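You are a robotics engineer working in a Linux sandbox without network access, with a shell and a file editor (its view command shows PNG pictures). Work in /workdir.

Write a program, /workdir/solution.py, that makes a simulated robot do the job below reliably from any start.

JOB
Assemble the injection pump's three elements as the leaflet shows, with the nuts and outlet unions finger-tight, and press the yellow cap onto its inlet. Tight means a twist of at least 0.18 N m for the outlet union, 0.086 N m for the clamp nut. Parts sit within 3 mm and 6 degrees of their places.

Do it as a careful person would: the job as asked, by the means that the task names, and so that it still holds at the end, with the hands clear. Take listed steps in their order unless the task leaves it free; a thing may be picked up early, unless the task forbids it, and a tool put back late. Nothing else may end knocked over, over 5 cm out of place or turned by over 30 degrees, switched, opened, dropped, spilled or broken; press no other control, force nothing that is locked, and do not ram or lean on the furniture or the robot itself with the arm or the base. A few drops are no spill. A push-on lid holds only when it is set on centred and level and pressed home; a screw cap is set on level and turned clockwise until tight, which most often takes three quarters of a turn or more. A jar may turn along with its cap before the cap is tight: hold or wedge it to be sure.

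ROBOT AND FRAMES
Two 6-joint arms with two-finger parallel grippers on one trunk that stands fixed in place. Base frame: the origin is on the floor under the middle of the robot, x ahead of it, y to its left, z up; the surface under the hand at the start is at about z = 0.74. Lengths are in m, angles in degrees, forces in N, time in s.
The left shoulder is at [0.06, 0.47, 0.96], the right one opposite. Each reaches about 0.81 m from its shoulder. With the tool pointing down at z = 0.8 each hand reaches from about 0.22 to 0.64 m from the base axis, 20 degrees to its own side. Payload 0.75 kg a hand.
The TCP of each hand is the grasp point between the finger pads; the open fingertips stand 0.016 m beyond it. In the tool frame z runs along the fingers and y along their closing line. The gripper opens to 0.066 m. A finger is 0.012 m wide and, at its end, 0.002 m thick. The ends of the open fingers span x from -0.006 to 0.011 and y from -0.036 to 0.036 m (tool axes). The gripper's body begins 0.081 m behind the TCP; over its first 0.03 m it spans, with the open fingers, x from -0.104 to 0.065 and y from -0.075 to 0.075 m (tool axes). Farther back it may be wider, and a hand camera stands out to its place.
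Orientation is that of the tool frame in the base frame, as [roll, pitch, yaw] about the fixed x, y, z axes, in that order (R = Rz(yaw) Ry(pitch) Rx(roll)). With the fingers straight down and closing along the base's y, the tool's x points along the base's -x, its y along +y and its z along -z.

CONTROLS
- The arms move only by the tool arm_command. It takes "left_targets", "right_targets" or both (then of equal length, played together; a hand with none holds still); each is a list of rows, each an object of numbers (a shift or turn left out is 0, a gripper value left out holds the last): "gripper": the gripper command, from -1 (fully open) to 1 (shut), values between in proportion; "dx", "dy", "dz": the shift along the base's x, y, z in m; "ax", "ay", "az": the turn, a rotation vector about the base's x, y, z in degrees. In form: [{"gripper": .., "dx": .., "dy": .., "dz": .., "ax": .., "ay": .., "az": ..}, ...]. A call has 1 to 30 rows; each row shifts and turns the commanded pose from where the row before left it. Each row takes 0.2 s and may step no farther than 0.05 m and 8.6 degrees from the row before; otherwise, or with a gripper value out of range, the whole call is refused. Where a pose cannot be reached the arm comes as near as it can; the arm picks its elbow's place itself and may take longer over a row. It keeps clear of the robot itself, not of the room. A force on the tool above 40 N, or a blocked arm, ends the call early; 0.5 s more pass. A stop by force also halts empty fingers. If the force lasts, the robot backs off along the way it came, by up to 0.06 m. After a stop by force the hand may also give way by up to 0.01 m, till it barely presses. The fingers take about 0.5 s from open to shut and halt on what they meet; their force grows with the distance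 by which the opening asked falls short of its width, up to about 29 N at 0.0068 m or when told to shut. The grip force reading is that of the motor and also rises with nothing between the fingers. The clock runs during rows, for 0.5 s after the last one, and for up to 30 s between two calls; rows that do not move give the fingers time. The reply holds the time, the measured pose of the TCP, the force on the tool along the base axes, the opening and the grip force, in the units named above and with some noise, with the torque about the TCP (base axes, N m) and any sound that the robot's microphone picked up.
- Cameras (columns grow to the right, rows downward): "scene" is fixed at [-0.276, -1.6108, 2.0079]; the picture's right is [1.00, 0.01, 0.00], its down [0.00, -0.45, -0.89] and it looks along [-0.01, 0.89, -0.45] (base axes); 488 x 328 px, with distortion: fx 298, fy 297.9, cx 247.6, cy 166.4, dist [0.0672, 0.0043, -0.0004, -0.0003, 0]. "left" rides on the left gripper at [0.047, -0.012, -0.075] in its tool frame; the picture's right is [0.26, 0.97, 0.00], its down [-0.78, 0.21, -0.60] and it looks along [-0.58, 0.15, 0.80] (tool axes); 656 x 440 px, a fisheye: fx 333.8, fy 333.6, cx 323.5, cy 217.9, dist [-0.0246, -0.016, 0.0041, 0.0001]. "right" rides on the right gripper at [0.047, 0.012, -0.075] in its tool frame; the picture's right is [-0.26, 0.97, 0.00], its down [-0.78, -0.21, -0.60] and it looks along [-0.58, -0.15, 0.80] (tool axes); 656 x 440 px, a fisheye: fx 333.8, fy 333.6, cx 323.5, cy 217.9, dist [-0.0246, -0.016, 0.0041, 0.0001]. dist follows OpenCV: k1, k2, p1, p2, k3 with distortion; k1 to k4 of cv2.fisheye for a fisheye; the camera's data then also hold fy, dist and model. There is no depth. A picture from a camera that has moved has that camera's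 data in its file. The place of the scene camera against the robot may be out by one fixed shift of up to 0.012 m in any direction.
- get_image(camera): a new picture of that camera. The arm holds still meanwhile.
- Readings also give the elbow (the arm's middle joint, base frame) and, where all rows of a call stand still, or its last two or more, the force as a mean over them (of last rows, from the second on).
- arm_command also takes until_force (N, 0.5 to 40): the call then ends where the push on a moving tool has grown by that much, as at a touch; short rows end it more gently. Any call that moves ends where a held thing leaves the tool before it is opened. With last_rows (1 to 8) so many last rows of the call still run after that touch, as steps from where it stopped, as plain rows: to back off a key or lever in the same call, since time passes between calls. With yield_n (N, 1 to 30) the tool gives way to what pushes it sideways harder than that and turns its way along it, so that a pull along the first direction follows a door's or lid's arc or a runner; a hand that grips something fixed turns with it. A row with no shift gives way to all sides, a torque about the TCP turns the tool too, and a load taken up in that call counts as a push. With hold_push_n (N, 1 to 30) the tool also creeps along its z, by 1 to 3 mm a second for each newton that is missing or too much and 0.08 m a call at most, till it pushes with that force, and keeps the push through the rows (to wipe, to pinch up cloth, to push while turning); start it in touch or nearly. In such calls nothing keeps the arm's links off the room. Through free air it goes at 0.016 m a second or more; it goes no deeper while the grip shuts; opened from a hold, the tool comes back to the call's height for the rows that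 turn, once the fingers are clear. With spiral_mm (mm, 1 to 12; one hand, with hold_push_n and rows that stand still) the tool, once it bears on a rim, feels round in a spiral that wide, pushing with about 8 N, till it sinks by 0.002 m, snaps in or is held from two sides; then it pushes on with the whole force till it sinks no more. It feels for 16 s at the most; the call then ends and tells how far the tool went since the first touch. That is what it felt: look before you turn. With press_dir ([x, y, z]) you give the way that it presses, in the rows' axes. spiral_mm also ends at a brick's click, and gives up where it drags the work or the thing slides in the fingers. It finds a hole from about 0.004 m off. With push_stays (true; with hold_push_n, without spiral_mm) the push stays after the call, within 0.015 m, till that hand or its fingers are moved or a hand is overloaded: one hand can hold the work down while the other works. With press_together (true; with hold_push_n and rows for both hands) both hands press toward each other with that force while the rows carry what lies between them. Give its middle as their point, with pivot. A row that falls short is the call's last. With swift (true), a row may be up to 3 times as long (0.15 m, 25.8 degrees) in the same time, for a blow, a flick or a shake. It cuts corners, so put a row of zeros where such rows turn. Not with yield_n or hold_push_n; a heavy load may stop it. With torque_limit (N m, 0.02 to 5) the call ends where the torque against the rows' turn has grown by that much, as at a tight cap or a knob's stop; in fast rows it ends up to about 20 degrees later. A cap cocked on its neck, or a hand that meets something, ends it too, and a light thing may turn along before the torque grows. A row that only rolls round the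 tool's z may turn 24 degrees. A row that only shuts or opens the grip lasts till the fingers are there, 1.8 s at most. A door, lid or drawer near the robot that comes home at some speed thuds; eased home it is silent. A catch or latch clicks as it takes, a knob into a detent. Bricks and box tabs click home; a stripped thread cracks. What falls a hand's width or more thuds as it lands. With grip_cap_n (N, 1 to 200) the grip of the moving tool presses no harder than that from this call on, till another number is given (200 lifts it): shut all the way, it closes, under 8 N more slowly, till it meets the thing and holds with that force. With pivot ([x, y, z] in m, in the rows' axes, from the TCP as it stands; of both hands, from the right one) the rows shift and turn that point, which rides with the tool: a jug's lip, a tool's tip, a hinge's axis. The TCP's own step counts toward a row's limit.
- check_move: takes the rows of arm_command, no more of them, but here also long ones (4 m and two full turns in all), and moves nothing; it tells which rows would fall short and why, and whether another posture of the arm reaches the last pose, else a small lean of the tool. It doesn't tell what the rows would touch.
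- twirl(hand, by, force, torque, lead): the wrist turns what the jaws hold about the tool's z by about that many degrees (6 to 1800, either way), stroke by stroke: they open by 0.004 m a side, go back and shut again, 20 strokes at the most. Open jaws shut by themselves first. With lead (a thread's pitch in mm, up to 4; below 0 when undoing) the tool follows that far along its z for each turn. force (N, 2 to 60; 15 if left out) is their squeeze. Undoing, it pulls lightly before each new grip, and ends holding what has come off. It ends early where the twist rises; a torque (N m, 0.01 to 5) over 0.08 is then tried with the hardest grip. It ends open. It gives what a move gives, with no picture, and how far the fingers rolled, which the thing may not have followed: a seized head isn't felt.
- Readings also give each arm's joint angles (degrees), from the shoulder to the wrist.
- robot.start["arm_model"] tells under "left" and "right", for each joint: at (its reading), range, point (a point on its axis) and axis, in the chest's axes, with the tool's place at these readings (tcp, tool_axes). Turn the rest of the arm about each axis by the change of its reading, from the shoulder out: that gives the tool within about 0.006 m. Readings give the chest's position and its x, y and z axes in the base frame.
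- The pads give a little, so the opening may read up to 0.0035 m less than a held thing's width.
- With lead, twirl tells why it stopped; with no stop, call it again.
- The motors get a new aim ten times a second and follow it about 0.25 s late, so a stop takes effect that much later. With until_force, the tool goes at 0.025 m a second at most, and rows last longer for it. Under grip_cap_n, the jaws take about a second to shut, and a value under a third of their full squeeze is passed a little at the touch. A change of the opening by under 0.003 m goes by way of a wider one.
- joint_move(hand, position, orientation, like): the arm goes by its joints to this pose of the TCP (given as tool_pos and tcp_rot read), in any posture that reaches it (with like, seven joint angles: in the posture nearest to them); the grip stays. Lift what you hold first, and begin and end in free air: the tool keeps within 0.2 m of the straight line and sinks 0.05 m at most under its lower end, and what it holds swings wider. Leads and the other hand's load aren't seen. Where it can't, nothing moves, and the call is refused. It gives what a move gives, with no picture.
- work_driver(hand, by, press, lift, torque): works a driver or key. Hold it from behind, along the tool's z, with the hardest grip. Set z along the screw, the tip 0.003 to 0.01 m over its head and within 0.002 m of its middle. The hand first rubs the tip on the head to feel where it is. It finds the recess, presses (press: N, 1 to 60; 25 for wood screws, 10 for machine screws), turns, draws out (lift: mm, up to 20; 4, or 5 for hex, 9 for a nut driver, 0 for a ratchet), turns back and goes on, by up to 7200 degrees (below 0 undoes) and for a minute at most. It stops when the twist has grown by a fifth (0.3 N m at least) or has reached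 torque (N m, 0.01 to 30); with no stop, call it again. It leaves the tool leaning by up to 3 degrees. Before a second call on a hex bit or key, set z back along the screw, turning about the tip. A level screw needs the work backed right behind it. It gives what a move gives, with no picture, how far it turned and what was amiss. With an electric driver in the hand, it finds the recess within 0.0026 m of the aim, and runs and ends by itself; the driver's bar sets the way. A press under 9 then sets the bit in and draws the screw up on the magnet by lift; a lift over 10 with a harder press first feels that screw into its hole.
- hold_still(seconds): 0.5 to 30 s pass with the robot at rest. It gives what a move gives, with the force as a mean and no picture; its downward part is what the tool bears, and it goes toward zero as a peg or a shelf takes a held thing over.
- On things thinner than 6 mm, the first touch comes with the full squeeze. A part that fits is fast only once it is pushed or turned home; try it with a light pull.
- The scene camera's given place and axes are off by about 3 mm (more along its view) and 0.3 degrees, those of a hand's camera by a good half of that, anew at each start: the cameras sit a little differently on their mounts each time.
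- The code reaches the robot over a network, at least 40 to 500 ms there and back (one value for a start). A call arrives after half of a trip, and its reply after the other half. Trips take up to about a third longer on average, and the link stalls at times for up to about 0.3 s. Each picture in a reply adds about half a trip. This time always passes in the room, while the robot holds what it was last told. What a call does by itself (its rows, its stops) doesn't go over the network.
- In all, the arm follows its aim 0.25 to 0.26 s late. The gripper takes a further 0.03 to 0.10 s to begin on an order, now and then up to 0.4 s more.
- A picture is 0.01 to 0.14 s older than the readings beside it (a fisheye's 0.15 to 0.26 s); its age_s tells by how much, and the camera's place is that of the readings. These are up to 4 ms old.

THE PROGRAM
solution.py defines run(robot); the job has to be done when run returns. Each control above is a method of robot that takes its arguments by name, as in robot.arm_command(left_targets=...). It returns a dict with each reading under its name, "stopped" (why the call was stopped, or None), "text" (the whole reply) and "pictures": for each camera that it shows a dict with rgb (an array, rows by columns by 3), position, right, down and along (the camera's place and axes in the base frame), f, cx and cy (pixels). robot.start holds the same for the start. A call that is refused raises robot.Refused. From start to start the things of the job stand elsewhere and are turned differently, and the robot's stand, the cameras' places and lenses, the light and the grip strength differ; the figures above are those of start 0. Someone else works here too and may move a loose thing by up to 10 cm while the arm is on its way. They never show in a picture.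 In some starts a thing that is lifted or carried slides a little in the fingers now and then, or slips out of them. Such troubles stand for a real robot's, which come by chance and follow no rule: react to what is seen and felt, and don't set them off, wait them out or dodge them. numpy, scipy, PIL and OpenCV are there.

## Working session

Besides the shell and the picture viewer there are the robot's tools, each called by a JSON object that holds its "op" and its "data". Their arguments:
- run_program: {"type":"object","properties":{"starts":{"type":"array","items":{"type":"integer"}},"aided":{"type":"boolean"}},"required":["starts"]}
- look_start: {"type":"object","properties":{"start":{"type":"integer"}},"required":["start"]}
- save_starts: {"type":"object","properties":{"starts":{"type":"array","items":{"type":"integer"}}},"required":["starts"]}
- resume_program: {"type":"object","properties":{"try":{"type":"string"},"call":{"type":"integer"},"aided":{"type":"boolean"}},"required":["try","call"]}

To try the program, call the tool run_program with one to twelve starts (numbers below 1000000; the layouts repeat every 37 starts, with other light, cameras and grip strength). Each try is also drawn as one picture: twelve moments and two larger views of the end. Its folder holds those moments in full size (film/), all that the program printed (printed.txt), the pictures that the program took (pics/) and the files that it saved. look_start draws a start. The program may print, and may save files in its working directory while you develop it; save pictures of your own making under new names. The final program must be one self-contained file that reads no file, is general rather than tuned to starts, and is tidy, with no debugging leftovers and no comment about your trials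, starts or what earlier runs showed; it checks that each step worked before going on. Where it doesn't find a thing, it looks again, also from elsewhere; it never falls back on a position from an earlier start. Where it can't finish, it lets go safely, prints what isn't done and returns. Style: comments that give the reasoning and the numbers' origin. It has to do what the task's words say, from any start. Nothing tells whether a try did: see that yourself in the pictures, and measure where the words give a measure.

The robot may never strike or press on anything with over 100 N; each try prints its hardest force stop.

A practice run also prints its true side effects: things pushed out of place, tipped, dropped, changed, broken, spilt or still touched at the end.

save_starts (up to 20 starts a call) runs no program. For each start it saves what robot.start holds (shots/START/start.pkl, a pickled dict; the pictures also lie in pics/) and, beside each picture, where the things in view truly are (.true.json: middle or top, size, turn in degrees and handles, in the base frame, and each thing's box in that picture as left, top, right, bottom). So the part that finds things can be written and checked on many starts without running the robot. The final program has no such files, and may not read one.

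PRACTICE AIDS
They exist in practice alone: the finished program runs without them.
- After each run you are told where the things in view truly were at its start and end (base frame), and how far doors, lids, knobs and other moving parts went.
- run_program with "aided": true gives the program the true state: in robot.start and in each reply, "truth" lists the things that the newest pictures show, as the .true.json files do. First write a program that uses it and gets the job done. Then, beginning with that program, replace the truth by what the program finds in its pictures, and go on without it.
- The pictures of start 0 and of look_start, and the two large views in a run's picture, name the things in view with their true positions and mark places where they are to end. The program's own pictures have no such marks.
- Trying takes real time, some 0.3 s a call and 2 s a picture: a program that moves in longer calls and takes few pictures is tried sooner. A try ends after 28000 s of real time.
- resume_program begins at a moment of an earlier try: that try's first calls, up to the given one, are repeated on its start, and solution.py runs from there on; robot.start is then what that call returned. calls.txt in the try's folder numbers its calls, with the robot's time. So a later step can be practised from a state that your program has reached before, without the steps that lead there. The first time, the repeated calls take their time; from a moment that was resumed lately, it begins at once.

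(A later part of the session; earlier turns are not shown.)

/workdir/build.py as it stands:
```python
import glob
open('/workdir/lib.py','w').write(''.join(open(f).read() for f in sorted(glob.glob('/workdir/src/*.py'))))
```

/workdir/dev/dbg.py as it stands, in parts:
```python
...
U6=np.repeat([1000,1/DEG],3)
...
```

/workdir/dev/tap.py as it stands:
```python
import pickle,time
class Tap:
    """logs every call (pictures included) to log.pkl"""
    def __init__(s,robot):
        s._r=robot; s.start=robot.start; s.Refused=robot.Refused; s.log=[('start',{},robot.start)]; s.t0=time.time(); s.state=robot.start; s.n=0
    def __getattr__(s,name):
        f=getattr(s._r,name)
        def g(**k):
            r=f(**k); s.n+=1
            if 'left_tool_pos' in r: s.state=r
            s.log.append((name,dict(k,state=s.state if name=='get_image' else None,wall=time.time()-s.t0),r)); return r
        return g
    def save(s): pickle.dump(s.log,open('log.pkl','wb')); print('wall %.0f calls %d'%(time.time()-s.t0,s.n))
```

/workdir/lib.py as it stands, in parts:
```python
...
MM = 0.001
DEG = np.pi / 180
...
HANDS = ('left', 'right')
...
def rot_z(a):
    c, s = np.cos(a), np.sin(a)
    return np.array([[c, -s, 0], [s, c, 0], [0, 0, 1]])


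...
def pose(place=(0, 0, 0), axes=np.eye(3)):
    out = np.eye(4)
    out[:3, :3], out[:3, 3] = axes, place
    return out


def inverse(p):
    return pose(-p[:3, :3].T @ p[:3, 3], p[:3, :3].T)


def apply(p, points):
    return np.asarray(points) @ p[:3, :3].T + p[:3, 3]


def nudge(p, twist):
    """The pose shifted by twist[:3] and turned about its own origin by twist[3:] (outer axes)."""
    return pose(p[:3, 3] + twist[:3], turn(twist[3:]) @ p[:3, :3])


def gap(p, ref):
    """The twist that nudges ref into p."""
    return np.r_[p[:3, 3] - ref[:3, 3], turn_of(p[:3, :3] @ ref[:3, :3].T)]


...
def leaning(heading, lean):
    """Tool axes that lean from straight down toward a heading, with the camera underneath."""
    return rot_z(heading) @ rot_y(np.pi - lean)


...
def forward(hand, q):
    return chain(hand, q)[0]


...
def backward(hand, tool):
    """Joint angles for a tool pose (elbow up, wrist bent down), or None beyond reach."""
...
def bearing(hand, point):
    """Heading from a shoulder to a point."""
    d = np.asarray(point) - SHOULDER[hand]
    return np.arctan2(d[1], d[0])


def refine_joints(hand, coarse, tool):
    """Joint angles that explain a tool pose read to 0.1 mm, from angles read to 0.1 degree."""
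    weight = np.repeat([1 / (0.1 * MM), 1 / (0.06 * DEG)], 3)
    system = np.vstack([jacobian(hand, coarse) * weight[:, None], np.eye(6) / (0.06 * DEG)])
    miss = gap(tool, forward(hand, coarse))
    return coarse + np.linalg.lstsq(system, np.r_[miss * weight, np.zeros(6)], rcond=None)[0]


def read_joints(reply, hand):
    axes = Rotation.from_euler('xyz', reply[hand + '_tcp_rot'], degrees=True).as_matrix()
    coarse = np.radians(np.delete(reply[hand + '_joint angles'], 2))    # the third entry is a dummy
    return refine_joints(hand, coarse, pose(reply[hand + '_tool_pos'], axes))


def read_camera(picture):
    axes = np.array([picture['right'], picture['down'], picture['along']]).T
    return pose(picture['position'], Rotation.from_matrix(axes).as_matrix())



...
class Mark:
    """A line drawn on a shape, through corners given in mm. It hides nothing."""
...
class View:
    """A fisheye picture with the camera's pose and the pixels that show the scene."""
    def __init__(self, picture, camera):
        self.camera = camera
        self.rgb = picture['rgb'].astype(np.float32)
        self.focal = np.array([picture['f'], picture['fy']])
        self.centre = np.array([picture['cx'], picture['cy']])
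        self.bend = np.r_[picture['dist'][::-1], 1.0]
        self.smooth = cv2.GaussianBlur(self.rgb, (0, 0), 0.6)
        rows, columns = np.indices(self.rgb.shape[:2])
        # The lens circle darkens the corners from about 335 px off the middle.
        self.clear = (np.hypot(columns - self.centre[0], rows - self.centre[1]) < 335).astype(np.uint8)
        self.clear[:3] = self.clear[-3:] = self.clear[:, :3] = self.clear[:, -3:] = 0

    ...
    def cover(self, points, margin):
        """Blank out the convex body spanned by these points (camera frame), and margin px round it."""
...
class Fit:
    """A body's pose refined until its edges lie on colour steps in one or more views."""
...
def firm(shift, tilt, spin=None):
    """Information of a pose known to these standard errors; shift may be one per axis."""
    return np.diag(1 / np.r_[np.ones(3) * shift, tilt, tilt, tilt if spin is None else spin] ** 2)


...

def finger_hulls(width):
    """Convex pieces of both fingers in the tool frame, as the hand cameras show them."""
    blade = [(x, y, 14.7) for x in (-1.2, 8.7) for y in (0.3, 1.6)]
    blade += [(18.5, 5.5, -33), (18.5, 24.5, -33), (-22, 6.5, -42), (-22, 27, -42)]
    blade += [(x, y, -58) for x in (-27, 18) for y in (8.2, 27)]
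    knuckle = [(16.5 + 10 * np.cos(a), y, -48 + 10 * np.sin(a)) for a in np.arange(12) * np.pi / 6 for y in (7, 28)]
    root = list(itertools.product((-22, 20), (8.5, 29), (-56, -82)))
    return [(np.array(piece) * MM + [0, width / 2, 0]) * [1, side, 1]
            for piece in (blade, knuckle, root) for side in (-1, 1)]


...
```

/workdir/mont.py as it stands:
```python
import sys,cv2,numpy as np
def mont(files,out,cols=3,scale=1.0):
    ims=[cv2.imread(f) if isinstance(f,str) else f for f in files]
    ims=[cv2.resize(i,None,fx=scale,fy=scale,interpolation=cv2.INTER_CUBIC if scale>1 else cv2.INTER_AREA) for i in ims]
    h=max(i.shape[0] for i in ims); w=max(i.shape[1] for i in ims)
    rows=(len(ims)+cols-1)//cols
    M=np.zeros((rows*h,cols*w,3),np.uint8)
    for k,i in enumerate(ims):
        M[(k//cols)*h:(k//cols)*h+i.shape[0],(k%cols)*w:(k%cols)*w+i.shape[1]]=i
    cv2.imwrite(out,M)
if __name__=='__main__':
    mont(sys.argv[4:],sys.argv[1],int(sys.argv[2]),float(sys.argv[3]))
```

```bash
cd /workdir; cat > src/30_arm.py <<'E'
# ---------------------------------------------------------------- one arm and its camera

class Arm:
    """One arm: its readings, their calibration, and moves that make up for the joints' friction."""

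    def __init__(self, robot, hand):
        self.robot, self.hand = robot, hand
        self.errors = np.zeros(15)      # joint offsets, shift of the shoulder, twist of the gripper
        # A joint only moves once its command leads it by a certain angle. Rows: falling, rising.
        # These are typical values; every free move updates them.
        self.lead = np.array([[-0.15, -1.8, -0.6, -0.3, -0.5, -0.3],
                              [0.15, -0.3, 0.2, 0.3, 0.1, 0.3]]) * DEG
        self.note(robot.start)
        self.aim = None                 # commanded joint angles, while they are known
        self.read_mount = inverse(forward(hand, self.q)) @ read_camera(robot.start['pictures'][hand])
        self.mount = self.read_mount    # the camera's true place on the gripper
        self.opening = FULL_OPENING

    def note(self, reply):
        self.reply = reply
        self.q = read_joints(reply, self.hand)
        self.width = reply[self.hand + '_grip_width']

    def tool_at(self, q, errors):
        return pose(errors[6:9]) @ forward(self.hand, q + errors[:6]) @ nudge(np.eye(4), errors[9:])

    @property
    def tool(self):
        return self.tool_at(self.q, self.errors)

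    def joints_for(self, tool):
        """The readings at which the tool truly has this pose, or None beyond reach."""
        q = backward(self.hand, pose(-self.errors[6:9]) @ tool @ inverse(nudge(np.eye(4), self.errors[9:])))
        return None if q is None else q - self.errors[:6]

    def look(self):
        picture = self.robot.get_image(camera=self.hand)['pictures'][self.hand]
        # The arm may creep on after a move, and the picture's own data are the newest reading.
        self.q = refine_joints(self.hand, self.q, read_camera(picture) @ inverse(self.read_mount))
        view = View(picture, self.tool @ self.mount)
        view.q = self.q
        self.mask_fingers(view)
        return view

    def mask_fingers(self, view):
        view.uncover()
        for hull in finger_hulls(self.width):
            view.cover(apply(inverse(self.mount), hull), 3)

    def measure_mount(self, views):
        """Find the camera's true place from the edges of the open fingers; True if they showed well."""
        for view in views:
            view.camera = self.read_mount
            view.uncover()
        fit = Fit(views, finger_edges(FULL_OPENING), np.eye(4), firm(2.5 * MM, 0.15 * DEG), reaches=(14, 8, 4, 2, 2))
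        self.mount = inverse(fit.pose) @ self.read_mount
        for view in views:
            view.camera = self.tool_at(view.q, self.errors) @ self.mount
            self.mask_fingers(view)
        return fit

    def sync(self):
        """Rows add to the last command, which no reading gives; a joint move sets it anew."""
        self.aim = self.q + self.lead.mean(0)
        tool = forward(self.hand, self.aim)
        angles = Rotation.from_matrix(tool[:3, :3]).as_euler('xyz', degrees=True)
        self.note(self.robot.joint_move(hand=self.hand, position=list(tool[:3, 3]), orientation=list(angles),
                                        like=list(np.insert(self.aim / DEG, 2, 0.0))))

    def play(self, aims, openings=None, **options):
        """Command these joint angles, one row each (split where a row would be too long)."""
        if self.aim is None:
            self.sync()
        rows, before = [], forward(self.hand, self.aim)
        for aim, opening in zip(aims, openings or [self.opening] * len(aims)):
            whole = gap(forward(self.hand, aim), before)
            parts = int(max(np.linalg.norm(whole[:3]) / 0.04, np.linalg.norm(whole[3:]) / (7 * DEG))) + 1
            for q in np.linspace(self.aim, aim, parts + 1)[1:]:
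                after = forward(self.hand, q)
                step = gap(after, before) * np.repeat([1, 1 / DEG], 3)
                rows.append(dict(zip(('dx', 'dy', 'dz', 'ax', 'ay', 'az'), map(float, step)),
                                 gripper=float(np.clip(1 - 2 * opening / FULL_OPENING, -1, 1))))
                before = after
            self.aim, self.opening = np.array(aim), opening
        for k in range(0, len(rows), 30):
            self.note(self.robot.arm_command(**{self.hand + '_targets': rows[k:k + 30]}, **options))
            if self.reply['stopped'] or any('out of reach' in key for key in self.reply):
                self.aim = None
                return False
        return True

    def jaws(self, opening, **options):
        if self.aim is None:
            self.sync()
        self.play([self.aim], [opening], **options)

    def follow(self, path, learn=True, slack=0.04 * DEG, **options):
        """Run through joint angles, each joint's command leading it in the way it has to go."""
        if self.aim is None:
            self.sync()
        aims, aim, reached = [], self.aim, self.q.copy()
        way = np.zeros(6, int)
        for q in path:
            moving = np.abs(q - reached) > slack
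            way = np.where(moving, np.sign(q - reached), way).astype(int)
            reached = np.where(moving, q, reached)
            aim = np.where(way == 0, aim, reached + np.where(way > 0, self.lead[1], self.lead[0]))
            aims.append(aim)
        done = self.play(aims, **options)
        if done and learn:
            short = np.clip(reached - self.q, -0.6 * DEG, 0.6 * DEG)
            self.lead[1] += np.where(way > 0, 0.4, 0.2) * short * (way != 0)
            self.lead[0] += np.where(way < 0, 0.4, 0.2) * short * (way != 0)
        return done

    def swing(self, tool):
        """Go to a pose by an even turn of all joints, easing in and out."""
        q = self.joints_for(tool)
        share = np.linspace(0, 1, int(np.abs(q - self.q).max() / (6 * DEG)) + 3)[1:, None]
        return self.follow(self.q + share ** 2 * (3 - 2 * share) * (q - self.q))


E
python3 - <<'E'
s=open('/workdir/src/22_view.py').read()
s=s.replace('''        rows, columns = np.indices(self.rgb.shape[:2])
        # The lens circle''','''        self.uncover()

    def uncover(self):
        rows, columns = np.indices(self.rgb.shape[:2])
        # The lens circle''')
open('/workdir/src/22_view.py','w').write(s)
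s=open('/workdir/src/26_models.py').read()
s=s.replace('''def finger_hulls(width):''','''FULL_OPENING = 66 * MM
TABLE = 0.74


def finger_edges(width):
    """The two long edges and the end of each finger's inner face, in the tool frame."""
    edges = [[(9.2, 3.8, 12.3), (13.9, 13.8, -10.9)], [(-3.4, 0.4, 11.4), (-20.5, 5.1, -36.3)],
             [(1.4, -0.1, 16.4), (6.1, 0, 16.7)]]
    return [Mark((np.array(edge) + [0, width / MM / 2, 0]) * [1, side, 1]) for edge in edges for side in (-1, 1)]


def finger_hulls(width):''')
open('/workdir/src/26_models.py','w').write(s)
E
python3 build.py
cat > solution.py <<'E'
import sys; sys.path[:0]=['/workdir','/workdir/dev']
from lib import *
from tap import Tap
np.set_printoptions(precision=2,suppress=True,linewidth=170)
def facing(target,heading,lean,roll,distance):
    axes=leaning(heading,lean)@rot_z(roll)
    return pose(target-axes@(distance*np.array([-np.sin(14*DEG),0,np.cos(14*DEG)])+[0.047,0,-0.075]),axes)
def poses(h):
    s=1 if h=='left' else -1
    out=[pose([0.42,0.03+0.10*s,1.02],leaning(-20*DEG*s,10*DEG))]
    out+=[pose([x,s*y,0.95],leaning(0,le*DEG)) for x,y,le in ((0.38,.22,0),(0.38,.39,0),(0.48,.39,5),(0.58,.39,12),(0.58,.22,15),(0.48,.21,5))]
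    P=np.array([0.565,0.03,0.864]); b=bearing(h,P)
    out+=[facing(P,b+s*dh*DEG,le*DEG,s*ro*DEG,d) for dh,le,ro,d in ((-20,35,30,0.2),(0,25,-35,0.22),(30,45,0,0.2),(0,52,10,0.19))]
    out+=[pose([0.27,0.42*s,1.03],leaning(0,0))]
    return out
def run(robot):
    R=Tap(robot)
    try:
        A={h:Arm(R,h) for h in HANDS}
        A['right'].swing(poses('right')[-1])
        for h in HANDS:
            for T in poses(h)[:-1]:
                A[h].swing(T); A[h].look()
            A[h].swing(poses(h)[-1])
    finally: R.save()
E
python3 - <<'E'
import sys; sys.path[:0]=['/workdir']
from solution import *
for h in HANDS:
    for T in poses(h):
        q=backward(h,T); print(h,T[:3,3],None if q is None else q/DEG)
E
```

```text
left [0.42 0.13 1.02] [45.06 21.01 69.35 -4.28 80.59 25.43]
left [0.38 0.22 0.95] [38.   11.86 95.91 -0.   72.23 38.  ]
left [0.38 0.39 0.95] [ 14.04  -1.62 113.52  -0.    68.1   14.04]
left [0.48 0.39 0.95] [11.24 12.69 94.87 -1.05 67.53 11.6 ]
left [0.58 0.39 0.95] [ 9.49 27.1  73.34 -2.12 67.73 10.09]
left [0.58 0.22 0.95] [28.09 37.82 55.48 -7.3  73.53 29.36]
left [0.48 0.21 0.95] [32.85 25.75 74.85 -2.8  75.21 33.47]
left [0.53 0.09 0.96] [ 33.79  31.39  70.22  20.59  48.37 -66.91]
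left [0.52 0.07 0.99] [41.46 35.29 55.07 -0.18 64.64 35.43]
left [0.48 0.05 0.95] [ 54.5   30.53  78.85 -44.38  44.03  68.94]
left [0.5  0.09 0.93] [41.09 22.87 98.92 -0.18  6.21 -9.81]
left [0.27 0.42 1.03] [ 13.39 -27.07 121.8   -0.    85.27  13.39]
right [ 0.42 -0.07  1.02] [49.85 31.96 51.55 -4.96 87.8  29.66]
right [ 0.38 -0.22  0.95] [38.   11.86 95.91 -0.   72.23 38.  ]
right [ 0.38 -0.39  0.95] [ 14.04  -1.62 113.52  -0.    68.1   14.04]
right [ 0.48 -0.39  0.95] [11.24 12.69 94.87 -1.05 67.53 11.6 ]
right [ 0.58 -0.39  0.95] [ 9.49 27.1  73.34 -2.12 67.73 10.09]
right [ 0.58 -0.22  0.95] [28.09 37.82 55.48 -7.3  73.53 29.36]
right [ 0.48 -0.21  0.95] [32.85 25.75 74.85 -2.8  75.21 33.47]
right [ 0.54 -0.03  0.96] [ 37.98  41.18  53.    18.31  55.21 -63.11]
right [ 0.52 -0.01  0.99] [45.08 50.73 26.78 -0.16 77.49 35.36]
right [0.48 0.01 0.95] [ 57.12  38.78  64.29 -39.88  48.05  62.04]
right [ 0.5  -0.03  0.93] [44.74 29.61 87.37 -0.09 11.02 -9.9 ]
right [ 0.27 -0.42  1.03] [ 13.39 -27.07 121.8   -0.    85.27  13.39]
```

```bash
cd /workdir; sed -i 's/((-20,35,30,0.2),(0,25,-35,0.22),(30,45,0,0.2),(0,52,10,0.19))/((-25,38,30,0.2),(-18,48,-10,0.19),(0,33,-40,0.21),(28,45,0,0.2))/' solution.py; python3 - <<'E'
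import sys; sys.path[:0]=['/workdir']
from solution import *
for h in HANDS:
    for T in poses(h)[7:]:
        q=backward(h,T); print(h,T[:3,3],None if q is None else q/DEG)
E
```

```text
left [0.54 0.1  0.96] [ 31.37  31.26  72.4   28.47  47.31 -78.8 ]
left [0.52 0.1  0.94] [ 32.15  26.46  89.29  46.89  27.44 -52.24]
left [0.51 0.08 0.97] [41.35 28.1  73.15 -0.22 45.76 40.39]
left [0.48 0.05 0.95] [ 53.81  29.52  80.57 -43.87  41.75  67.  ]
left [0.27 0.42 1.03] [ 13.39 -27.07 121.8   -0.    85.27  13.39]
right [ 0.54 -0.04  0.96] [ 35.75  40.6   55.97  25.4   53.32 -73.79]
right [ 0.53 -0.04  0.94] [ 36.53  33.8   76.56  39.68  30.91 -43.66]
right [ 0.51 -0.02  0.97] [44.98 37.51 57.   -0.18 52.49 40.33]
right [0.48 0.01 0.95] [ 56.47  37.61  66.39 -39.2   45.69  60.13]
right [ 0.27 -0.42  1.03] [ 13.39 -27.07 121.8   -0.    85.27  13.39]
```

{"op": "run_program", "data": {"starts": [0,1,2,3,4,5,6,7,8,9], "aided": true}}

```text
start 0: the program ran to its end; ended at 91 s after 49 calls; force stops 0; side effects: none; picture: runs/009_start0/film.png
truly, at the start (base frame, m): flanged barrel middle [0.65, 0.363, 0.776], turned -90.0 degrees; valve seat middle [0.453, 0.29, 0.751], turned -72.0 degrees; delivery valve middle [0.495, 0.353, 0.759], turned -90.0 degrees; delivery spring middle [0.498, -0.182, 0.755], turned -103.0 degrees; flanged barrel middle [0.65, 0.305, 0.776], turned -90.0 degrees; valve seat middle [0.529, 0.255, 0.751], turned -97.0 degrees; delivery valve middle [0.495, 0.295, 0.759], turned -90.0 degrees; delivery spring middle [0.495, -0.239, 0.755], turned -89.0 degrees; flanged barrel middle [0.65, 0.247, 0.776], turned -90.0 degrees; valve seat middle [0.443, 0.117, 0.751], turned -79.0 degrees; delivery valve middle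 [0.495, 0.237, 0.759], turned -90.0 degrees; delivery spring middle [0.503, -0.289, 0.755], turned -84.0 degrees; clamp plate middle [0.65, -0.28, 0.759], turned -90.0 degrees; outlet union middle [0.676, -0.125, 0.769], turned -80.0 degrees; outlet union middle [0.575, -0.222, 0.769], turned -90.0 degrees; outlet union middle [0.578, -0.331, 0.769], turned -101.0 degrees
truly, at the end (base frame, m): flanged barrel middle [0.65, 0.363, 0.776], turned -90.0 degrees; valve seat middle [0.453, 0.29, 0.751], turned -72.0 degrees; delivery valve middle [0.495, 0.353, 0.759], turned -90.0 degrees; delivery spring middle [0.498, -0.182, 0.755], turned -103.0 degrees; flanged barrel middle [0.65, 0.305, 0.776], turned -90.0 degrees; valve seat middle [0.529, 0.255, 0.751], turned -97.0 degrees; delivery valve middle [0.495, 0.295, 0.759], turned -90.0 degrees; delivery spring middle [0.495, -0.239, 0.755], turned -89.0 degrees; flanged barrel middle [0.65, 0.247, 0.776], turned -90.0 degrees; valve seat middle [0.443, 0.117, 0.751], turned -79.0 degrees; delivery valve middle [0.495, 0.237, 0.759], turned -90.0 degrees; delivery spring middle [0.503, -0.289, 0.755], turned -84.0 degrees; clamp plate middle [0.65, -0.28, 0.759], turned -90.0 degrees; outlet union middle [0.676, -0.125, 0.769], turned -80.0 degrees; outlet union middle [0.575, -0.222, 0.769], turned -90.0 degrees; outlet union middle [0.578, -0.331, 0.769], turned -101.0 degrees
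wall 150 calls 49

start 1: the program ran to its end; ended at 86 s after 49 calls; force stops 0; side effects: none; picture: runs/009_start1/film.png
truly, at the start (base frame, m): flanged barrel middle [0.65, 0.363, 0.776], turned -90.0 degrees; valve seat middle [0.551, 0.361, 0.751], turned -93.0 degrees; delivery valve middle [0.495, 0.353, 0.759], turned -90.0 degrees; delivery spring middle [0.488, -0.183, 0.755], turned -84.0 degrees; flanged barrel middle [0.65, 0.305, 0.776], turned -90.0 degrees; valve seat middle [0.443, 0.211, 0.751], turned -110.0 degrees; delivery valve middle [0.495, 0.295, 0.759], turned -90.0 degrees; delivery spring middle [0.503, -0.245, 0.755], turned -83.0 degrees; flanged barrel middle [0.65, 0.247, 0.776], turned -90.0 degrees; valve seat middle [0.564, 0.237, 0.751], turned -118.0 degrees; delivery valve middle [0.495, 0.237, 0.759], turned -90.0 degrees; delivery spring middle [0.491, -0.3, 0.755], turned -83.0 degrees; clamp plate middle [0.65, -0.28, 0.759], turned -90.0 degrees; outlet union middle [0.582, -0.195, 0.769], turned -71.0 degrees; outlet union middle [0.594, -0.276, 0.769], turned -83.0 degrees; outlet union middle [0.569, -0.329, 0.769], turned -93.0 degrees
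truly, at the end (base frame, m): flanged barrel middle [0.65, 0.363, 0.776], turned -90.0 degrees; valve seat middle [0.551, 0.361, 0.751], turned -93.0 degrees; delivery spring middle [0.488, -0.183, 0.755], turned -84.0 degrees; flanged barrel middle [0.65, 0.305, 0.776], turned -90.0 degrees; delivery spring middle [0.503, -0.245, 0.755], turned -83.0 degrees; flanged barrel middle [0.65, 0.247, 0.776], turned -90.0 degrees; valve seat middle [0.564, 0.237, 0.751], turned -118.0 degrees; delivery valve middle [0.495, 0.237, 0.759], turned -90.0 degrees; delivery spring middle [0.491, -0.3, 0.755], turned -83.0 degrees; clamp plate middle [0.65, -0.28, 0.759], turned -90.0 degrees; outlet union middle [0.582, -0.195, 0.769], turned -71.0 degrees; outlet union middle [0.594, -0.276, 0.769], turned -83.0 degrees; outlet union middle [0.569, -0.329, 0.769], turned -93.0 degrees; clamp nut middle [0.514, -0.401, 0.746], turned -89.0 degrees; clamp nut middle [0.523, -0.356, 0.746], turned -68.0 degrees
wall 152 calls 49

start 2: the program ran to its end; ended at 91 s after 49 calls; force stops 0; side effects: none; picture: runs/009_start2/film.png
truly, at the start (base frame, m): flanged barrel middle [0.65, 0.363, 0.776], turned -90.0 degrees; delivery valve middle [0.495, 0.353, 0.759], turned -90.0 degrees; delivery spring middle [0.487, -0.206, 0.755], turned -89.0 degrees; flanged barrel middle [0.65, 0.305, 0.776], turned -90.0 degrees; delivery valve middle [0.495, 0.295, 0.759], turned -90.0 degrees; delivery spring middle [0.501, -0.259, 0.755], turned -94.0 degrees; flanged barrel middle [0.65, 0.247, 0.776], turned -90.0 degrees; valve seat middle [0.545, 0.208, 0.751], turned -97.0 degrees; delivery valve middle [0.495, 0.237, 0.759], turned -90.0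 degrees; delivery spring middle [0.492, -0.296, 0.755], turned -97.0 degrees; clamp plate middle [0.65, -0.28, 0.759], turned -90.0 degrees; outlet union middle [0.443, -0.076, 0.769], turned -74.0 degrees; outlet union middle [0.595, -0.205, 0.769], turned -71.0 degrees; outlet union middle [0.465, -0.359, 0.769], turned -87.0 degrees; clamp nut middle [0.552, -0.295, 0.746], turned -115.0 degrees
truly, at the end (base frame, m): flanged barrel middle [0.65, 0.363, 0.776], turned -90.0 degrees; valve seat middle [0.581, 0.358, 0.751], turned -121.0 degrees; delivery valve middle [0.495, 0.353, 0.759], turned -90.0 degrees; delivery spring middle [0.487, -0.206, 0.755], turned -89.0 degrees; flanged barrel middle [0.65, 0.305, 0.776], turned -90.0 degrees; delivery valve middle [0.495, 0.295, 0.759], turned -90.0 degrees; delivery spring middle [0.501, -0.259, 0.755], turned -94.0 degrees; flanged barrel middle [0.65, 0.247, 0.776], turned -90.0 degrees; valve seat middle [0.545, 0.208, 0.751], turned -97.0 degrees; delivery valve middle [0.495, 0.237, 0.759], turned -90.0 degrees; delivery spring middle [0.492, -0.296, 0.755], turned -97.0 degrees; clamp plate middle [0.65, -0.28, 0.759], turned -90.0 degrees; outlet union middle [0.443, -0.076, 0.769], turned -74.0 degrees; outlet union middle [0.595, -0.205, 0.769], turned -71.0 degrees; outlet union middle [0.465, -0.359, 0.769], turned -87.0 degrees; clamp nut middle [0.47, -0.423, 0.746], turned -101.0 degrees
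wall 149 calls 49

start 3: the program ran to its end; ended at 76 s after 49 calls; force stops 0; side effects: none; picture: runs/009_start3/film.png
truly, at the start (base frame, m): flanged barrel middle [0.65, 0.363, 0.776], turned -90.0 degrees; valve seat middle [0.443, 0.368, 0.751], turned -72.0 degrees; delivery spring middle [0.497, -0.22, 0.755], turned -89.0 degrees; flanged barrel middle [0.65, 0.305, 0.776], turned -90.0 degrees; valve seat middle [0.547, 0.335, 0.751], turned -101.0 degrees; delivery valve middle [0.495, 0.295, 0.759], turned -90.0 degrees; delivery spring middle [0.494, -0.272, 0.755], turned -96.0 degrees; flanged barrel middle [0.65, 0.247, 0.776], turned -90.0 degrees; valve seat middle [0.559, 0.26, 0.751], turned -123.0 degrees; delivery spring middle [0.495, -0.308, 0.755], turned -90.0 degrees; clamp plate middle [0.65, -0.28, 0.759], turned -90.0 degrees; outlet union middle [0.448, -0.084, 0.769], turned -75.0 degrees; outlet union middle [0.561, -0.241, 0.769], turned -113.0 degrees; outlet union middle [0.575, -0.317, 0.769], turned -64.0 degrees; clamp nut middle [0.455, -0.359, 0.746], turned -54.0 degrees; dust cap middle [0.598, 0.463, 0.748], turned -100.0 degrees
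truly, at the end (base frame, m): flanged barrel middle [0.65, 0.363, 0.776], turned -90.0 degrees; delivery spring middle [0.497, -0.22, 0.755], turned -89.0 degrees; flanged barrel middle [0.65, 0.305, 0.776], turned -90.0 degrees; valve seat middle [0.547, 0.335, 0.751], turned -101.0 degrees; delivery spring middle [0.494, -0.272, 0.755], turned -96.0 degrees; flanged barrel middle [0.65, 0.247, 0.776], turned -90.0 degrees; valve seat middle [0.559, 0.26, 0.751], turned -123.0 degrees; delivery valve middle [0.495, 0.237, 0.759], turned -90.0 degrees; delivery spring middle [0.495, -0.308, 0.755], turned -90.0 degrees; clamp plate middle [0.65, -0.28, 0.759], turned -90.0 degrees; outlet union middle [0.448, -0.084, 0.769], turned -75.0 degrees; outlet union middle [0.561, -0.241, 0.769], turned -113.0 degrees; outlet union middle [0.575, -0.317, 0.769], turned -64.0 degrees; clamp nut middle [0.512, -0.363, 0.746], turned -81.0 degrees; clamp nut middle [0.455, -0.359, 0.746], turned -54.0 degrees; dust cap middle [0.598, 0.463, 0.748], turned -100.0 degrees
wall 140 calls 49

start 4: the program ran to its end; ended at 88 s after 49 calls; force stops 0; side effects: none; picture: runs/009_start4/film.png
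truly, at the start (base frame, m): flanged barrel middle [0.65, 0.363, 0.776], turned -90.0 degrees; valve seat middle [0.552, 0.343, 0.751], turned -76.0 degrees; delivery valve middle [0.495, 0.353, 0.759], turned -90.0 degrees; delivery spring middle [0.504, -0.183, 0.755], turned -93.0 degrees; flanged barrel middle [0.65, 0.305, 0.776], turned -90.0 degrees; valve seat middle [0.455, 0.253, 0.751], turned -83.0 degrees; delivery valve middle [0.495, 0.295, 0.759], turned -90.0 degrees; delivery spring middle [0.488, -0.221, 0.755], turned -95.0 degrees; flanged barrel middle [0.65, 0.247, 0.776], turned -90.0 degrees; valve seat middle [0.54, 0.225, 0.751], turned -79.0 degrees; delivery valve middle [0.495, 0.237, 0.759], turned -90.0 degrees; delivery spring middle [0.488, -0.258, 0.755], turned -95.0 degrees; clamp plate middle [0.65, -0.28, 0.759], turned -90.0 degrees; outlet union middle [0.585, -0.217, 0.769], turned -91.0 degrees; outlet union middle [0.585, -0.265, 0.769], turned -106.0 degrees; outlet union middle [0.547, -0.33, 0.769], turned -103.0 degrees
truly, at the end (base frame, m): flanged barrel middle [0.65, 0.363, 0.776], turned -90.0 degrees; valve seat middle [0.552, 0.343, 0.751], turned -76.0 degrees; delivery spring middle [0.504, -0.183, 0.755], turned -93.0 degrees; flanged barrel middle [0.65, 0.305, 0.776], turned -90.0 degrees; valve seat middle [0.455, 0.253, 0.751], turned -83.0 degrees; delivery spring middle [0.488, -0.221, 0.755], turned -95.0 degrees; flanged barrel middle [0.65, 0.247, 0.776], turned -90.0 degrees; valve seat middle [0.54, 0.225, 0.751], turned -79.0 degrees; delivery valve middle [0.495, 0.237, 0.759], turned -90.0 degrees; delivery spring middle [0.488, -0.258, 0.755], turned -95.0 degrees; clamp plate middle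 [0.65, -0.28, 0.759], turned -90.0 degrees; outlet union middle [0.585, -0.217, 0.769], turned -91.0 degrees; outlet union middle [0.585, -0.265, 0.769], turned -106.0 degrees; outlet union middle [0.547, -0.33, 0.769], turned -103.0 degrees; clamp nut middle [0.456, -0.427, 0.746], turned -64.0 degrees; clamp nut middle [0.558, -0.38, 0.746], turned -78.0 degrees
wall 148 calls 49

start 5: the program ran to its end; ended at 83 s after 49 calls; force stops 0; side effects: none; picture: runs/009_start5/film.png
truly, at the start (base frame, m): flanged barrel middle [0.65, 0.363, 0.776], turned -90.0 degrees; valve seat middle [0.457, 0.366, 0.751], turned -77.0 degrees; delivery valve middle [0.495, 0.353, 0.759], turned -90.0 degrees; delivery spring middle [0.487, -0.209, 0.755], turned -96.0 degrees; flanged barrel middle [0.65, 0.305, 0.776], turned -90.0 degrees; valve seat middle [0.574, 0.318, 0.751], turned -70.0 degrees; delivery valve middle [0.495, 0.295, 0.759], turned -90.0 degrees; delivery spring middle [0.497, -0.259, 0.755], turned -79.0 degrees; flanged barrel middle [0.65, 0.247, 0.776], turned -90.0 degrees; valve seat middle [0.555, 0.261, 0.751], turned -52.0 degrees; delivery valve middle [0.495, 0.237, 0.759], turned -90.0 degrees; delivery spring middle [0.503, -0.298, 0.755], turned -85.0 degrees; clamp plate middle [0.65, -0.28, 0.759], turned -90.0 degrees; outlet union middle [0.449, -0.099, 0.769], turned -94.0 degrees; outlet union middle [0.554, -0.223, 0.769], turned -122.0 degrees; outlet union middle [0.579, -0.319, 0.769], turned -94.0 degrees
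truly, at the end (base frame, m): flanged barrel middle [0.65, 0.363, 0.776], turned -90.0 degrees; delivery spring middle [0.487, -0.209, 0.755], turned -96.0 degrees; flanged barrel middle [0.65, 0.305, 0.776], turned -90.0 degrees; valve seat middle [0.574, 0.318, 0.751], turned -70.0 degrees; delivery spring middle [0.497, -0.259, 0.755], turned -79.0 degrees; flanged barrel middle [0.65, 0.247, 0.776], turned -90.0 degrees; valve seat middle [0.555, 0.261, 0.751], turned -52.0 degrees; delivery valve middle [0.495, 0.237, 0.759], turned -90.0 degrees; delivery spring middle [0.503, -0.298, 0.755], turned -85.0 degrees; clamp plate middle [0.65, -0.28, 0.759], turned -90.0 degrees; outlet union middle [0.449, -0.099, 0.769], turned -94.0 degrees; outlet union middle [0.554, -0.223, 0.769], turned -122.0 degrees; outlet union middle [0.579, -0.319, 0.769], turned -94.0 degrees; clamp nut middle [0.435, -0.388, 0.746], turned -69.0 degrees; clamp nut middle [0.6, -0.435, 0.746], turned -101.0 degrees
wall 149 calls 49

start 6: the program ran to its end; ended at 81 s after 49 calls; force stops 0; side effects: none; picture: runs/009_start6/film.png
truly, at the start (base frame, m): flanged barrel middle [0.65, 0.363, 0.776], turned -90.0 degrees; valve seat middle [0.459, 0.301, 0.751], turned -68.0 degrees; delivery valve middle [0.495, 0.353, 0.759], turned -90.0 degrees; delivery spring middle [0.5, -0.212, 0.755], turned -83.0 degrees; flanged barrel middle [0.65, 0.305, 0.776], turned -90.0 degrees; valve seat middle [0.466, 0.202, 0.751], turned -95.0 degrees; delivery valve middle [0.495, 0.295, 0.759], turned -90.0 degrees; delivery spring middle [0.498, -0.264, 0.755], turned -95.0 degrees; flanged barrel middle [0.65, 0.247, 0.776], turned -90.0 degrees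; valve seat middle [0.649, 0.187, 0.751], turned -118.0 degrees; delivery valve middle [0.495, 0.237, 0.759], turned -90.0 degrees; delivery spring middle [0.495, -0.297, 0.755], turned -86.0 degrees; clamp plate middle [0.65, -0.28, 0.759], turned -90.0 degrees; outlet union middle [0.586, -0.185, 0.769], turned -74.0 degrees; outlet union middle [0.579, -0.258, 0.769], turned -84.0 degrees; outlet union middle [0.442, -0.356, 0.769], turned -116.0 degrees
truly, at the end (base frame, m): flanged barrel middle [0.65, 0.363, 0.776], turned -90.0 degrees; valve seat middle [0.459, 0.301, 0.751], turned -68.0 degrees; delivery spring middle [0.5, -0.212, 0.755], turned -83.0 degrees; flanged barrel middle [0.65, 0.305, 0.776], turned -90.0 degrees; valve seat middle [0.466, 0.202, 0.751], turned -95.0 degrees; delivery valve middle [0.495, 0.295, 0.759], turned -90.0 degrees; delivery spring middle [0.498, -0.264, 0.755], turned -95.0 degrees; flanged barrel middle [0.65, 0.247, 0.776], turned -90.0 degrees; valve seat middle [0.649, 0.187, 0.751], turned -118.0 degrees; delivery valve middle [0.495, 0.237, 0.759], turned -90.0 degrees; delivery spring middle [0.495, -0.297, 0.755], turned -86.0 degrees; clamp plate middle [0.65, -0.28, 0.759], turned -90.0 degrees; outlet union middle [0.579, -0.258, 0.769], turned -84.0 degrees; outlet union middle [0.442, -0.356, 0.769], turned -116.0 degrees; clamp nut middle [0.392, -0.316, 0.746], turned -95.0 degrees; clamp nut middle [0.556, -0.312, 0.746], turned -82.0 degrees
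wall 136 calls 49

start 7: the program ran to its end; ended at 75 s after 49 calls; force stops 0; side effects: none; picture: runs/009_start7/film.png
truly, at the start (base frame, m): flanged barrel middle [0.65, 0.363, 0.776], turned -90.0 degrees; valve seat middle [0.54, 0.36, 0.751], turned -60.0 degrees; delivery valve middle [0.495, 0.353, 0.759], turned -90.0 degrees; delivery spring middle [0.496, -0.192, 0.755], turned -94.0 degrees; flanged barrel middle [0.65, 0.305, 0.776], turned -90.0 degrees; valve seat middle [0.555, 0.288, 0.751], turned -107.0 degrees; delivery valve middle [0.495, 0.295, 0.759], turned -90.0 degrees; delivery spring middle [0.495, -0.265, 0.755], turned -85.0 degrees; flanged barrel middle [0.65, 0.247, 0.776], turned -90.0 degrees; valve seat middle [0.594, 0.235, 0.751], turned -93.0 degrees; delivery valve middle [0.495, 0.237, 0.759], turned -90.0 degrees; delivery spring middle [0.491, -0.32, 0.755], turned -89.0 degrees; clamp plate middle [0.65, -0.28, 0.759], turned -90.0 degrees; outlet union middle [0.444, -0.164, 0.769], turned -96.0 degrees; outlet union middle [0.596, -0.232, 0.769], turned -93.0 degrees; outlet union middle [0.575, -0.298, 0.769], turned -71.0 degrees
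truly, at the end (base frame, m): flanged barrel middle [0.65, 0.363, 0.776], turned -90.0 degrees; valve seat middle [0.54, 0.36, 0.751], turned -60.0 degrees; delivery spring middle [0.496, -0.192, 0.755], turned -94.0 degrees; flanged barrel middle [0.65, 0.305, 0.776], turned -90.0 degrees; valve seat middle [0.555, 0.288, 0.751], turned -107.0 degrees; delivery valve middle [0.495, 0.295, 0.759], turned -90.0 degrees; delivery spring middle [0.495, -0.265, 0.755], turned -85.0 degrees; flanged barrel middle [0.65, 0.247, 0.776], turned -90.0 degrees; valve seat middle [0.594, 0.235, 0.751], turned -93.0 degrees; delivery valve middle [0.495, 0.237, 0.759], turned -90.0 degrees; delivery spring middle [0.491, -0.32, 0.755], turned -89.0 degrees; clamp plate middle [0.65, -0.28, 0.759], turned -90.0 degrees; outlet union middle [0.444, -0.164, 0.769], turned -96.0 degrees; outlet union middle [0.596, -0.232, 0.769], turned -93.0 degrees; outlet union middle [0.575, -0.298, 0.769], turned -71.0 degrees; clamp nut middle [0.703, -0.328, 0.746], turned -84.0 degrees
wall 142 calls 49

start 8: the program ran to its end; ended at 75 s after 49 calls; force stops 0; side effects: none; picture: runs/009_start8/film.png
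truly, at the start (base frame, m): flanged barrel middle [0.65, 0.363, 0.776], turned -90.0 degrees; valve seat middle [0.455, 0.375, 0.751], turned -54.0 degrees; delivery spring middle [0.487, -0.197, 0.755], turned -85.0 degrees; flanged barrel middle [0.65, 0.305, 0.776], turned -90.0 degrees; valve seat middle [0.44, 0.306, 0.751], turned -63.0 degrees; delivery valve middle [0.495, 0.295, 0.759], turned -90.0 degrees; delivery spring middle [0.5, -0.226, 0.755], turned -82.0 degrees; flanged barrel middle [0.65, 0.247, 0.776], turned -90.0 degrees; valve seat middle [0.451, 0.145, 0.751], turned -90.0 degrees; delivery valve middle [0.495, 0.237, 0.759], turned -90.0 degrees; delivery spring middle [0.503, -0.299, 0.755], turned -88.0 degrees; clamp plate middle [0.65, -0.28, 0.759], turned -90.0 degrees; outlet union middle [0.594, -0.196, 0.769], turned -93.0 degrees; outlet union middle [0.451, -0.139, 0.769], turned -54.0 degrees; outlet union middle [0.584, -0.33, 0.769], turned -115.0 degrees; clamp nut middle [0.433, -0.311, 0.746], turned -111.0 degrees
truly, at the end (base frame, m): flanged barrel middle [0.65, 0.363, 0.776], turned -90.0 degrees; delivery spring middle [0.487, -0.197, 0.755], turned -85.0 degrees; flanged barrel middle [0.65, 0.305, 0.776], turned -90.0 degrees; delivery spring middle [0.5, -0.226, 0.755], turned -82.0 degrees; flanged barrel middle [0.65, 0.247, 0.776], turned -90.0 degrees; valve seat middle [0.451, 0.145, 0.751], turned -90.0 degrees; delivery valve middle [0.495, 0.237, 0.759], turned -90.0 degrees; delivery spring middle [0.503, -0.299, 0.755], turned -88.0 degrees; clamp plate middle [0.65, -0.28, 0.759], turned -90.0 degrees; outlet union middle [0.594, -0.196, 0.769], turned -93.0 degrees; outlet union middle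 [0.451, -0.139, 0.769], turned -54.0 degrees; outlet union middle [0.584, -0.33, 0.769], turned -115.0 degrees; clamp nut middle [0.635, -0.429, 0.746], turned -122.0 degrees; dust cap middle [0.592, 0.32, 0.748], turned -93.0 degrees
wall 133 calls 49

start 9: the program ran to its end; ended at 80 s after 49 calls; force stops 0; side effects: none; picture: runs/009_start9/film.png
truly, at the start (base frame, m): flanged barrel middle [0.65, 0.363, 0.776], turned -90.0 degrees; valve seat middle [0.551, 0.346, 0.751], turned -89.0 degrees; delivery valve middle [0.495, 0.353, 0.759], turned -90.0 degrees; delivery spring middle [0.503, -0.197, 0.755], turned -97.0 degrees; flanged barrel middle [0.65, 0.305, 0.776], turned -90.0 degrees; valve seat middle [0.455, 0.242, 0.751], turned -85.0 degrees; delivery valve middle [0.495, 0.295, 0.759], turned -90.0 degrees; delivery spring middle [0.499, -0.258, 0.755], turned -91.0 degrees; flanged barrel middle [0.65, 0.247, 0.776], turned -90.0 degrees; valve seat middle [0.481, 0.2, 0.751], turned -59.0 degrees; delivery valve middle [0.495, 0.237, 0.759], turned -90.0 degrees; delivery spring middle [0.488, -0.294, 0.755], turned -97.0 degrees; clamp plate middle [0.65, -0.28, 0.759], turned -90.0 degrees; outlet union middle [0.558, -0.216, 0.769], turned -74.0 degrees; outlet union middle [0.544, -0.275, 0.769], turned -94.0 degrees; outlet union middle [0.539, -0.326, 0.769], turned -86.0 degrees
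truly, at the end (base frame, m): flanged barrel middle [0.65, 0.363, 0.776], turned -90.0 degrees; valve seat middle [0.551, 0.346, 0.751], turned -89.0 degrees; delivery spring middle [0.503, -0.197, 0.755], turned -97.0 degrees; flanged barrel middle [0.65, 0.305, 0.776], turned -90.0 degrees; delivery spring middle [0.499, -0.258, 0.755], turned -91.0 degrees; flanged barrel middle [0.65, 0.247, 0.776], turned -90.0 degrees; valve seat middle [0.481, 0.2, 0.751], turned -59.0 degrees; delivery valve middle [0.495, 0.237, 0.759], turned -90.0 degrees; delivery spring middle [0.488, -0.294, 0.755], turned -97.0 degrees; clamp plate middle [0.65, -0.28, 0.759], turned -90.0 degrees; outlet union middle [0.558, -0.216, 0.769], turned -74.0 degrees; outlet union middle [0.544, -0.275, 0.769], turned -94.0 degrees; outlet union middle [0.539, -0.326, 0.769], turned -86.0 degrees; clamp nut middle [0.467, -0.376, 0.746], turned -84.0 degrees; clamp nut middle [0.548, -0.429, 0.746], turned -89.0 degrees
wall 143 calls 49
```

```bash
cd /workdir; ls runs | tail -10; du -sh runs; df -h . | tail -1
```

```text
009_start0
009_start1
009_start2
009_start3
009_start4
009_start5
009_start6
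009_start7
009_start8
009_start9
592M	runs
/dev/vda        252G  2.1G   80G   3% /
```

```bash
cd /workdir
cat > dev/sv.py <<'E'
from dbg import *
class Fake:
    def __init__(s,start): s.start=start
    def get_image(s,camera): return s.next
def load(n,run='009'):
    log=pickle.load(open(f'/workdir/runs/{run}_start{n}/log.pkl','rb')); R=Fake(log[0][2]); A={h:Arm(R,h) for h in HANDS}; V={h:[] for h in HANDS}; th={}
    for name,k,r in log[1:]:
        for t in r.get('truth') or []: th[t['name'],tuple(t['centre'])]=t
        if name=='get_image':
            h=k['camera']; A[h].note(k['state']); R.next=r; V[h].append(A[h].look())
    return A,V,list(th.values())
E
cat > /tmp/a.py <<'E'
import sys; sys.path[:0]=['/workdir','/workdir/dev']
from sv import *
import time
for n in range(10):
    A,V,th=load(n)
    for h in HANDS:
        t=time.time(); o=[]
        for vs in (V[h][:3],V[h][3:7],V[h]):
            f=A[h].measure_mount(vs); o.append('%s %.2f'%(gap(A[h].mount,A[h].read_mount)*U6,f.match))
        print(n,h,*o,'%.1f'%(time.time()-t))
E
python3 /tmp/a.py
```

```text
0 left [ 0.85  0.65  4.08 -0.08  0.05 -0.13] 0.68 [ 1.47  2.65  5.81  0.17 -0.07  1.12] 0.75 [ 1.71  2.96  4.12  0.32 -0.    1.28] 0.80 0.9
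0 right [ 0.22 -1.69  8.54 -0.02 -0.26 -1.02] 0.66 [ 0.45 -1.71  7.81 -0.   -0.3  -1.11] 0.65 [ 0.15 -2.84  8.02 -0.52 -0.06 -1.45] 0.74 1.0
1 left [-0.51  1.51  0.73 -0.12 -0.03  0.01] 0.89 [-0.5   1.53  0.73 -0.12 -0.03  0.01] 0.94 [-0.5   1.48  0.72 -0.15 -0.03 -0.  ] 0.89 0.6
1 right [-1.25  0.6   2.52  0.01 -0.06 -0.04] 0.93 [-1.23  0.57  2.45 -0.01 -0.06 -0.05] 0.94 [-1.24  0.58  2.5   0.   -0.07 -0.05] 0.92 0.6
2 left [ 1.71  1.67  0.4  -0.12 -0.11 -0.05] 0.92 [ 1.74  1.65  0.39 -0.13 -0.13 -0.06] 0.94 [ 1.8   1.59  0.37 -0.16 -0.18 -0.07] 0.94 0.7
2 right [-0.95  0.43 -1.21 -0.   -0.02 -0.  ] 0.91 [-0.92  0.39 -1.29 -0.01 -0.02 -0.03] 0.94 [-0.9   0.41 -1.4  -0.01 -0.03 -0.02] 0.93 0.7
3 left [-1.66 -1.7   0.3  -0.04 -0.03 -0.1 ] 0.84 [-1.63 -1.68  0.24 -0.02 -0.05 -0.1 ] 0.91 [-1.62 -1.72  0.28 -0.04 -0.06 -0.11] 0.88 0.7
3 right [ 2.26  0.71 -2.07  0.02  0.01 -0.08] 0.91 [ 2.29  0.66 -2.13 -0.   -0.   -0.09] 0.90 [ 2.31  0.62 -2.2  -0.03  0.   -0.11] 0.90 0.7
4 left [-1.37  0.69 -0.63 -0.03  0.11 -0.29] 0.90 [-1.38  0.75 -0.67 -0.02  0.12 -0.28] 0.95 [-1.39  0.61 -0.76 -0.06  0.14 -0.33] 0.93 0.6
4 right [ 0.59 -0.56  0.79 -0.05  0.05  0.15] 0.92 [ 0.6  -0.56  0.69 -0.04  0.05  0.14] 0.93 [ 0.61 -0.55  0.65 -0.05  0.05  0.15] 0.93 0.7
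5 left [ 2.47 -0.23 -2.76 -0.02  0.12 -0.2 ] 0.85 [ 2.44 -0.16 -2.79  0.01  0.16 -0.18] 0.90 [ 2.38 -0.24 -2.87 -0.01  0.21 -0.21] 0.85 0.7
5 right [-1.06  0.92 -4.58 -0.04  0.22  0.73] 0.61 [-2.55 -2.13  1.98  0.08  0.01  0.02] 0.92 [-2.59 -2.11  2.01  0.09  0.03  0.03] 0.90 0.7
6 left [ 0.29  0.8  -2.4  -0.01  0.05 -0.06] 0.86 [ 0.29  0.84 -2.56  0.01  0.07 -0.06] 0.90 [ 0.31  0.83 -2.62  0.01  0.07 -0.06] 0.88 0.7
6 right [ 1.33  0.21 -1.87  0.1   0.14 -0.03] 0.91 [ 1.39  0.16 -2.12  0.09  0.14 -0.06] 0.87 [ 1.35  0.19 -2.24  0.1   0.18 -0.05] 0.89 0.6
7 left [-0.36  2.08  2.08  0.02  0.09 -0.12] 0.84 [-0.34  2.1   1.93  0.04  0.09 -0.12] 0.92 [-0.39  2.06  2.02  0.02  0.11 -0.14] 0.87 0.6
7 right [-2.56  1.25  1.88 -0.06  0.08  0.01] 0.93 [-2.52  1.28  1.81 -0.04  0.07  0.02] 0.93 [-2.55  1.24  1.86 -0.06  0.09  0.01] 0.92 0.7
8 left [-1.07  1.07 -1.9   0.01  0.03 -0.  ] 0.84 [-1.09  1.09 -1.87 -0.    0.04  0.  ] 0.91 [-1.03  1.03 -1.96 -0.02  0.01 -0.01] 0.88 0.6
8 right [-1.13 -0.81  0.9   0.05 -0.1   0.11] 0.90 [-1.13 -0.87  0.9   0.03 -0.1   0.1 ] 0.91 [-1.06 -0.75  0.92  0.06 -0.16  0.14] 0.91 0.7
9 left [-0.17 -1.75 -1.16 -0.29  0.09  0.1 ] 0.90 [-0.16 -1.76 -1.25 -0.31  0.1   0.11] 0.93 [-0.16 -1.82 -1.28 -0.35  0.1   0.1 ] 0.92 0.6
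9 right [-1.02  0.25  0.83  0.03  0.    0.14] 0.90 [-1.01  0.19  0.82  0.01  0.    0.12] 0.92 [-1.    0.24  0.78  0.01 -0.01  0.15] 0.92 0.7
```

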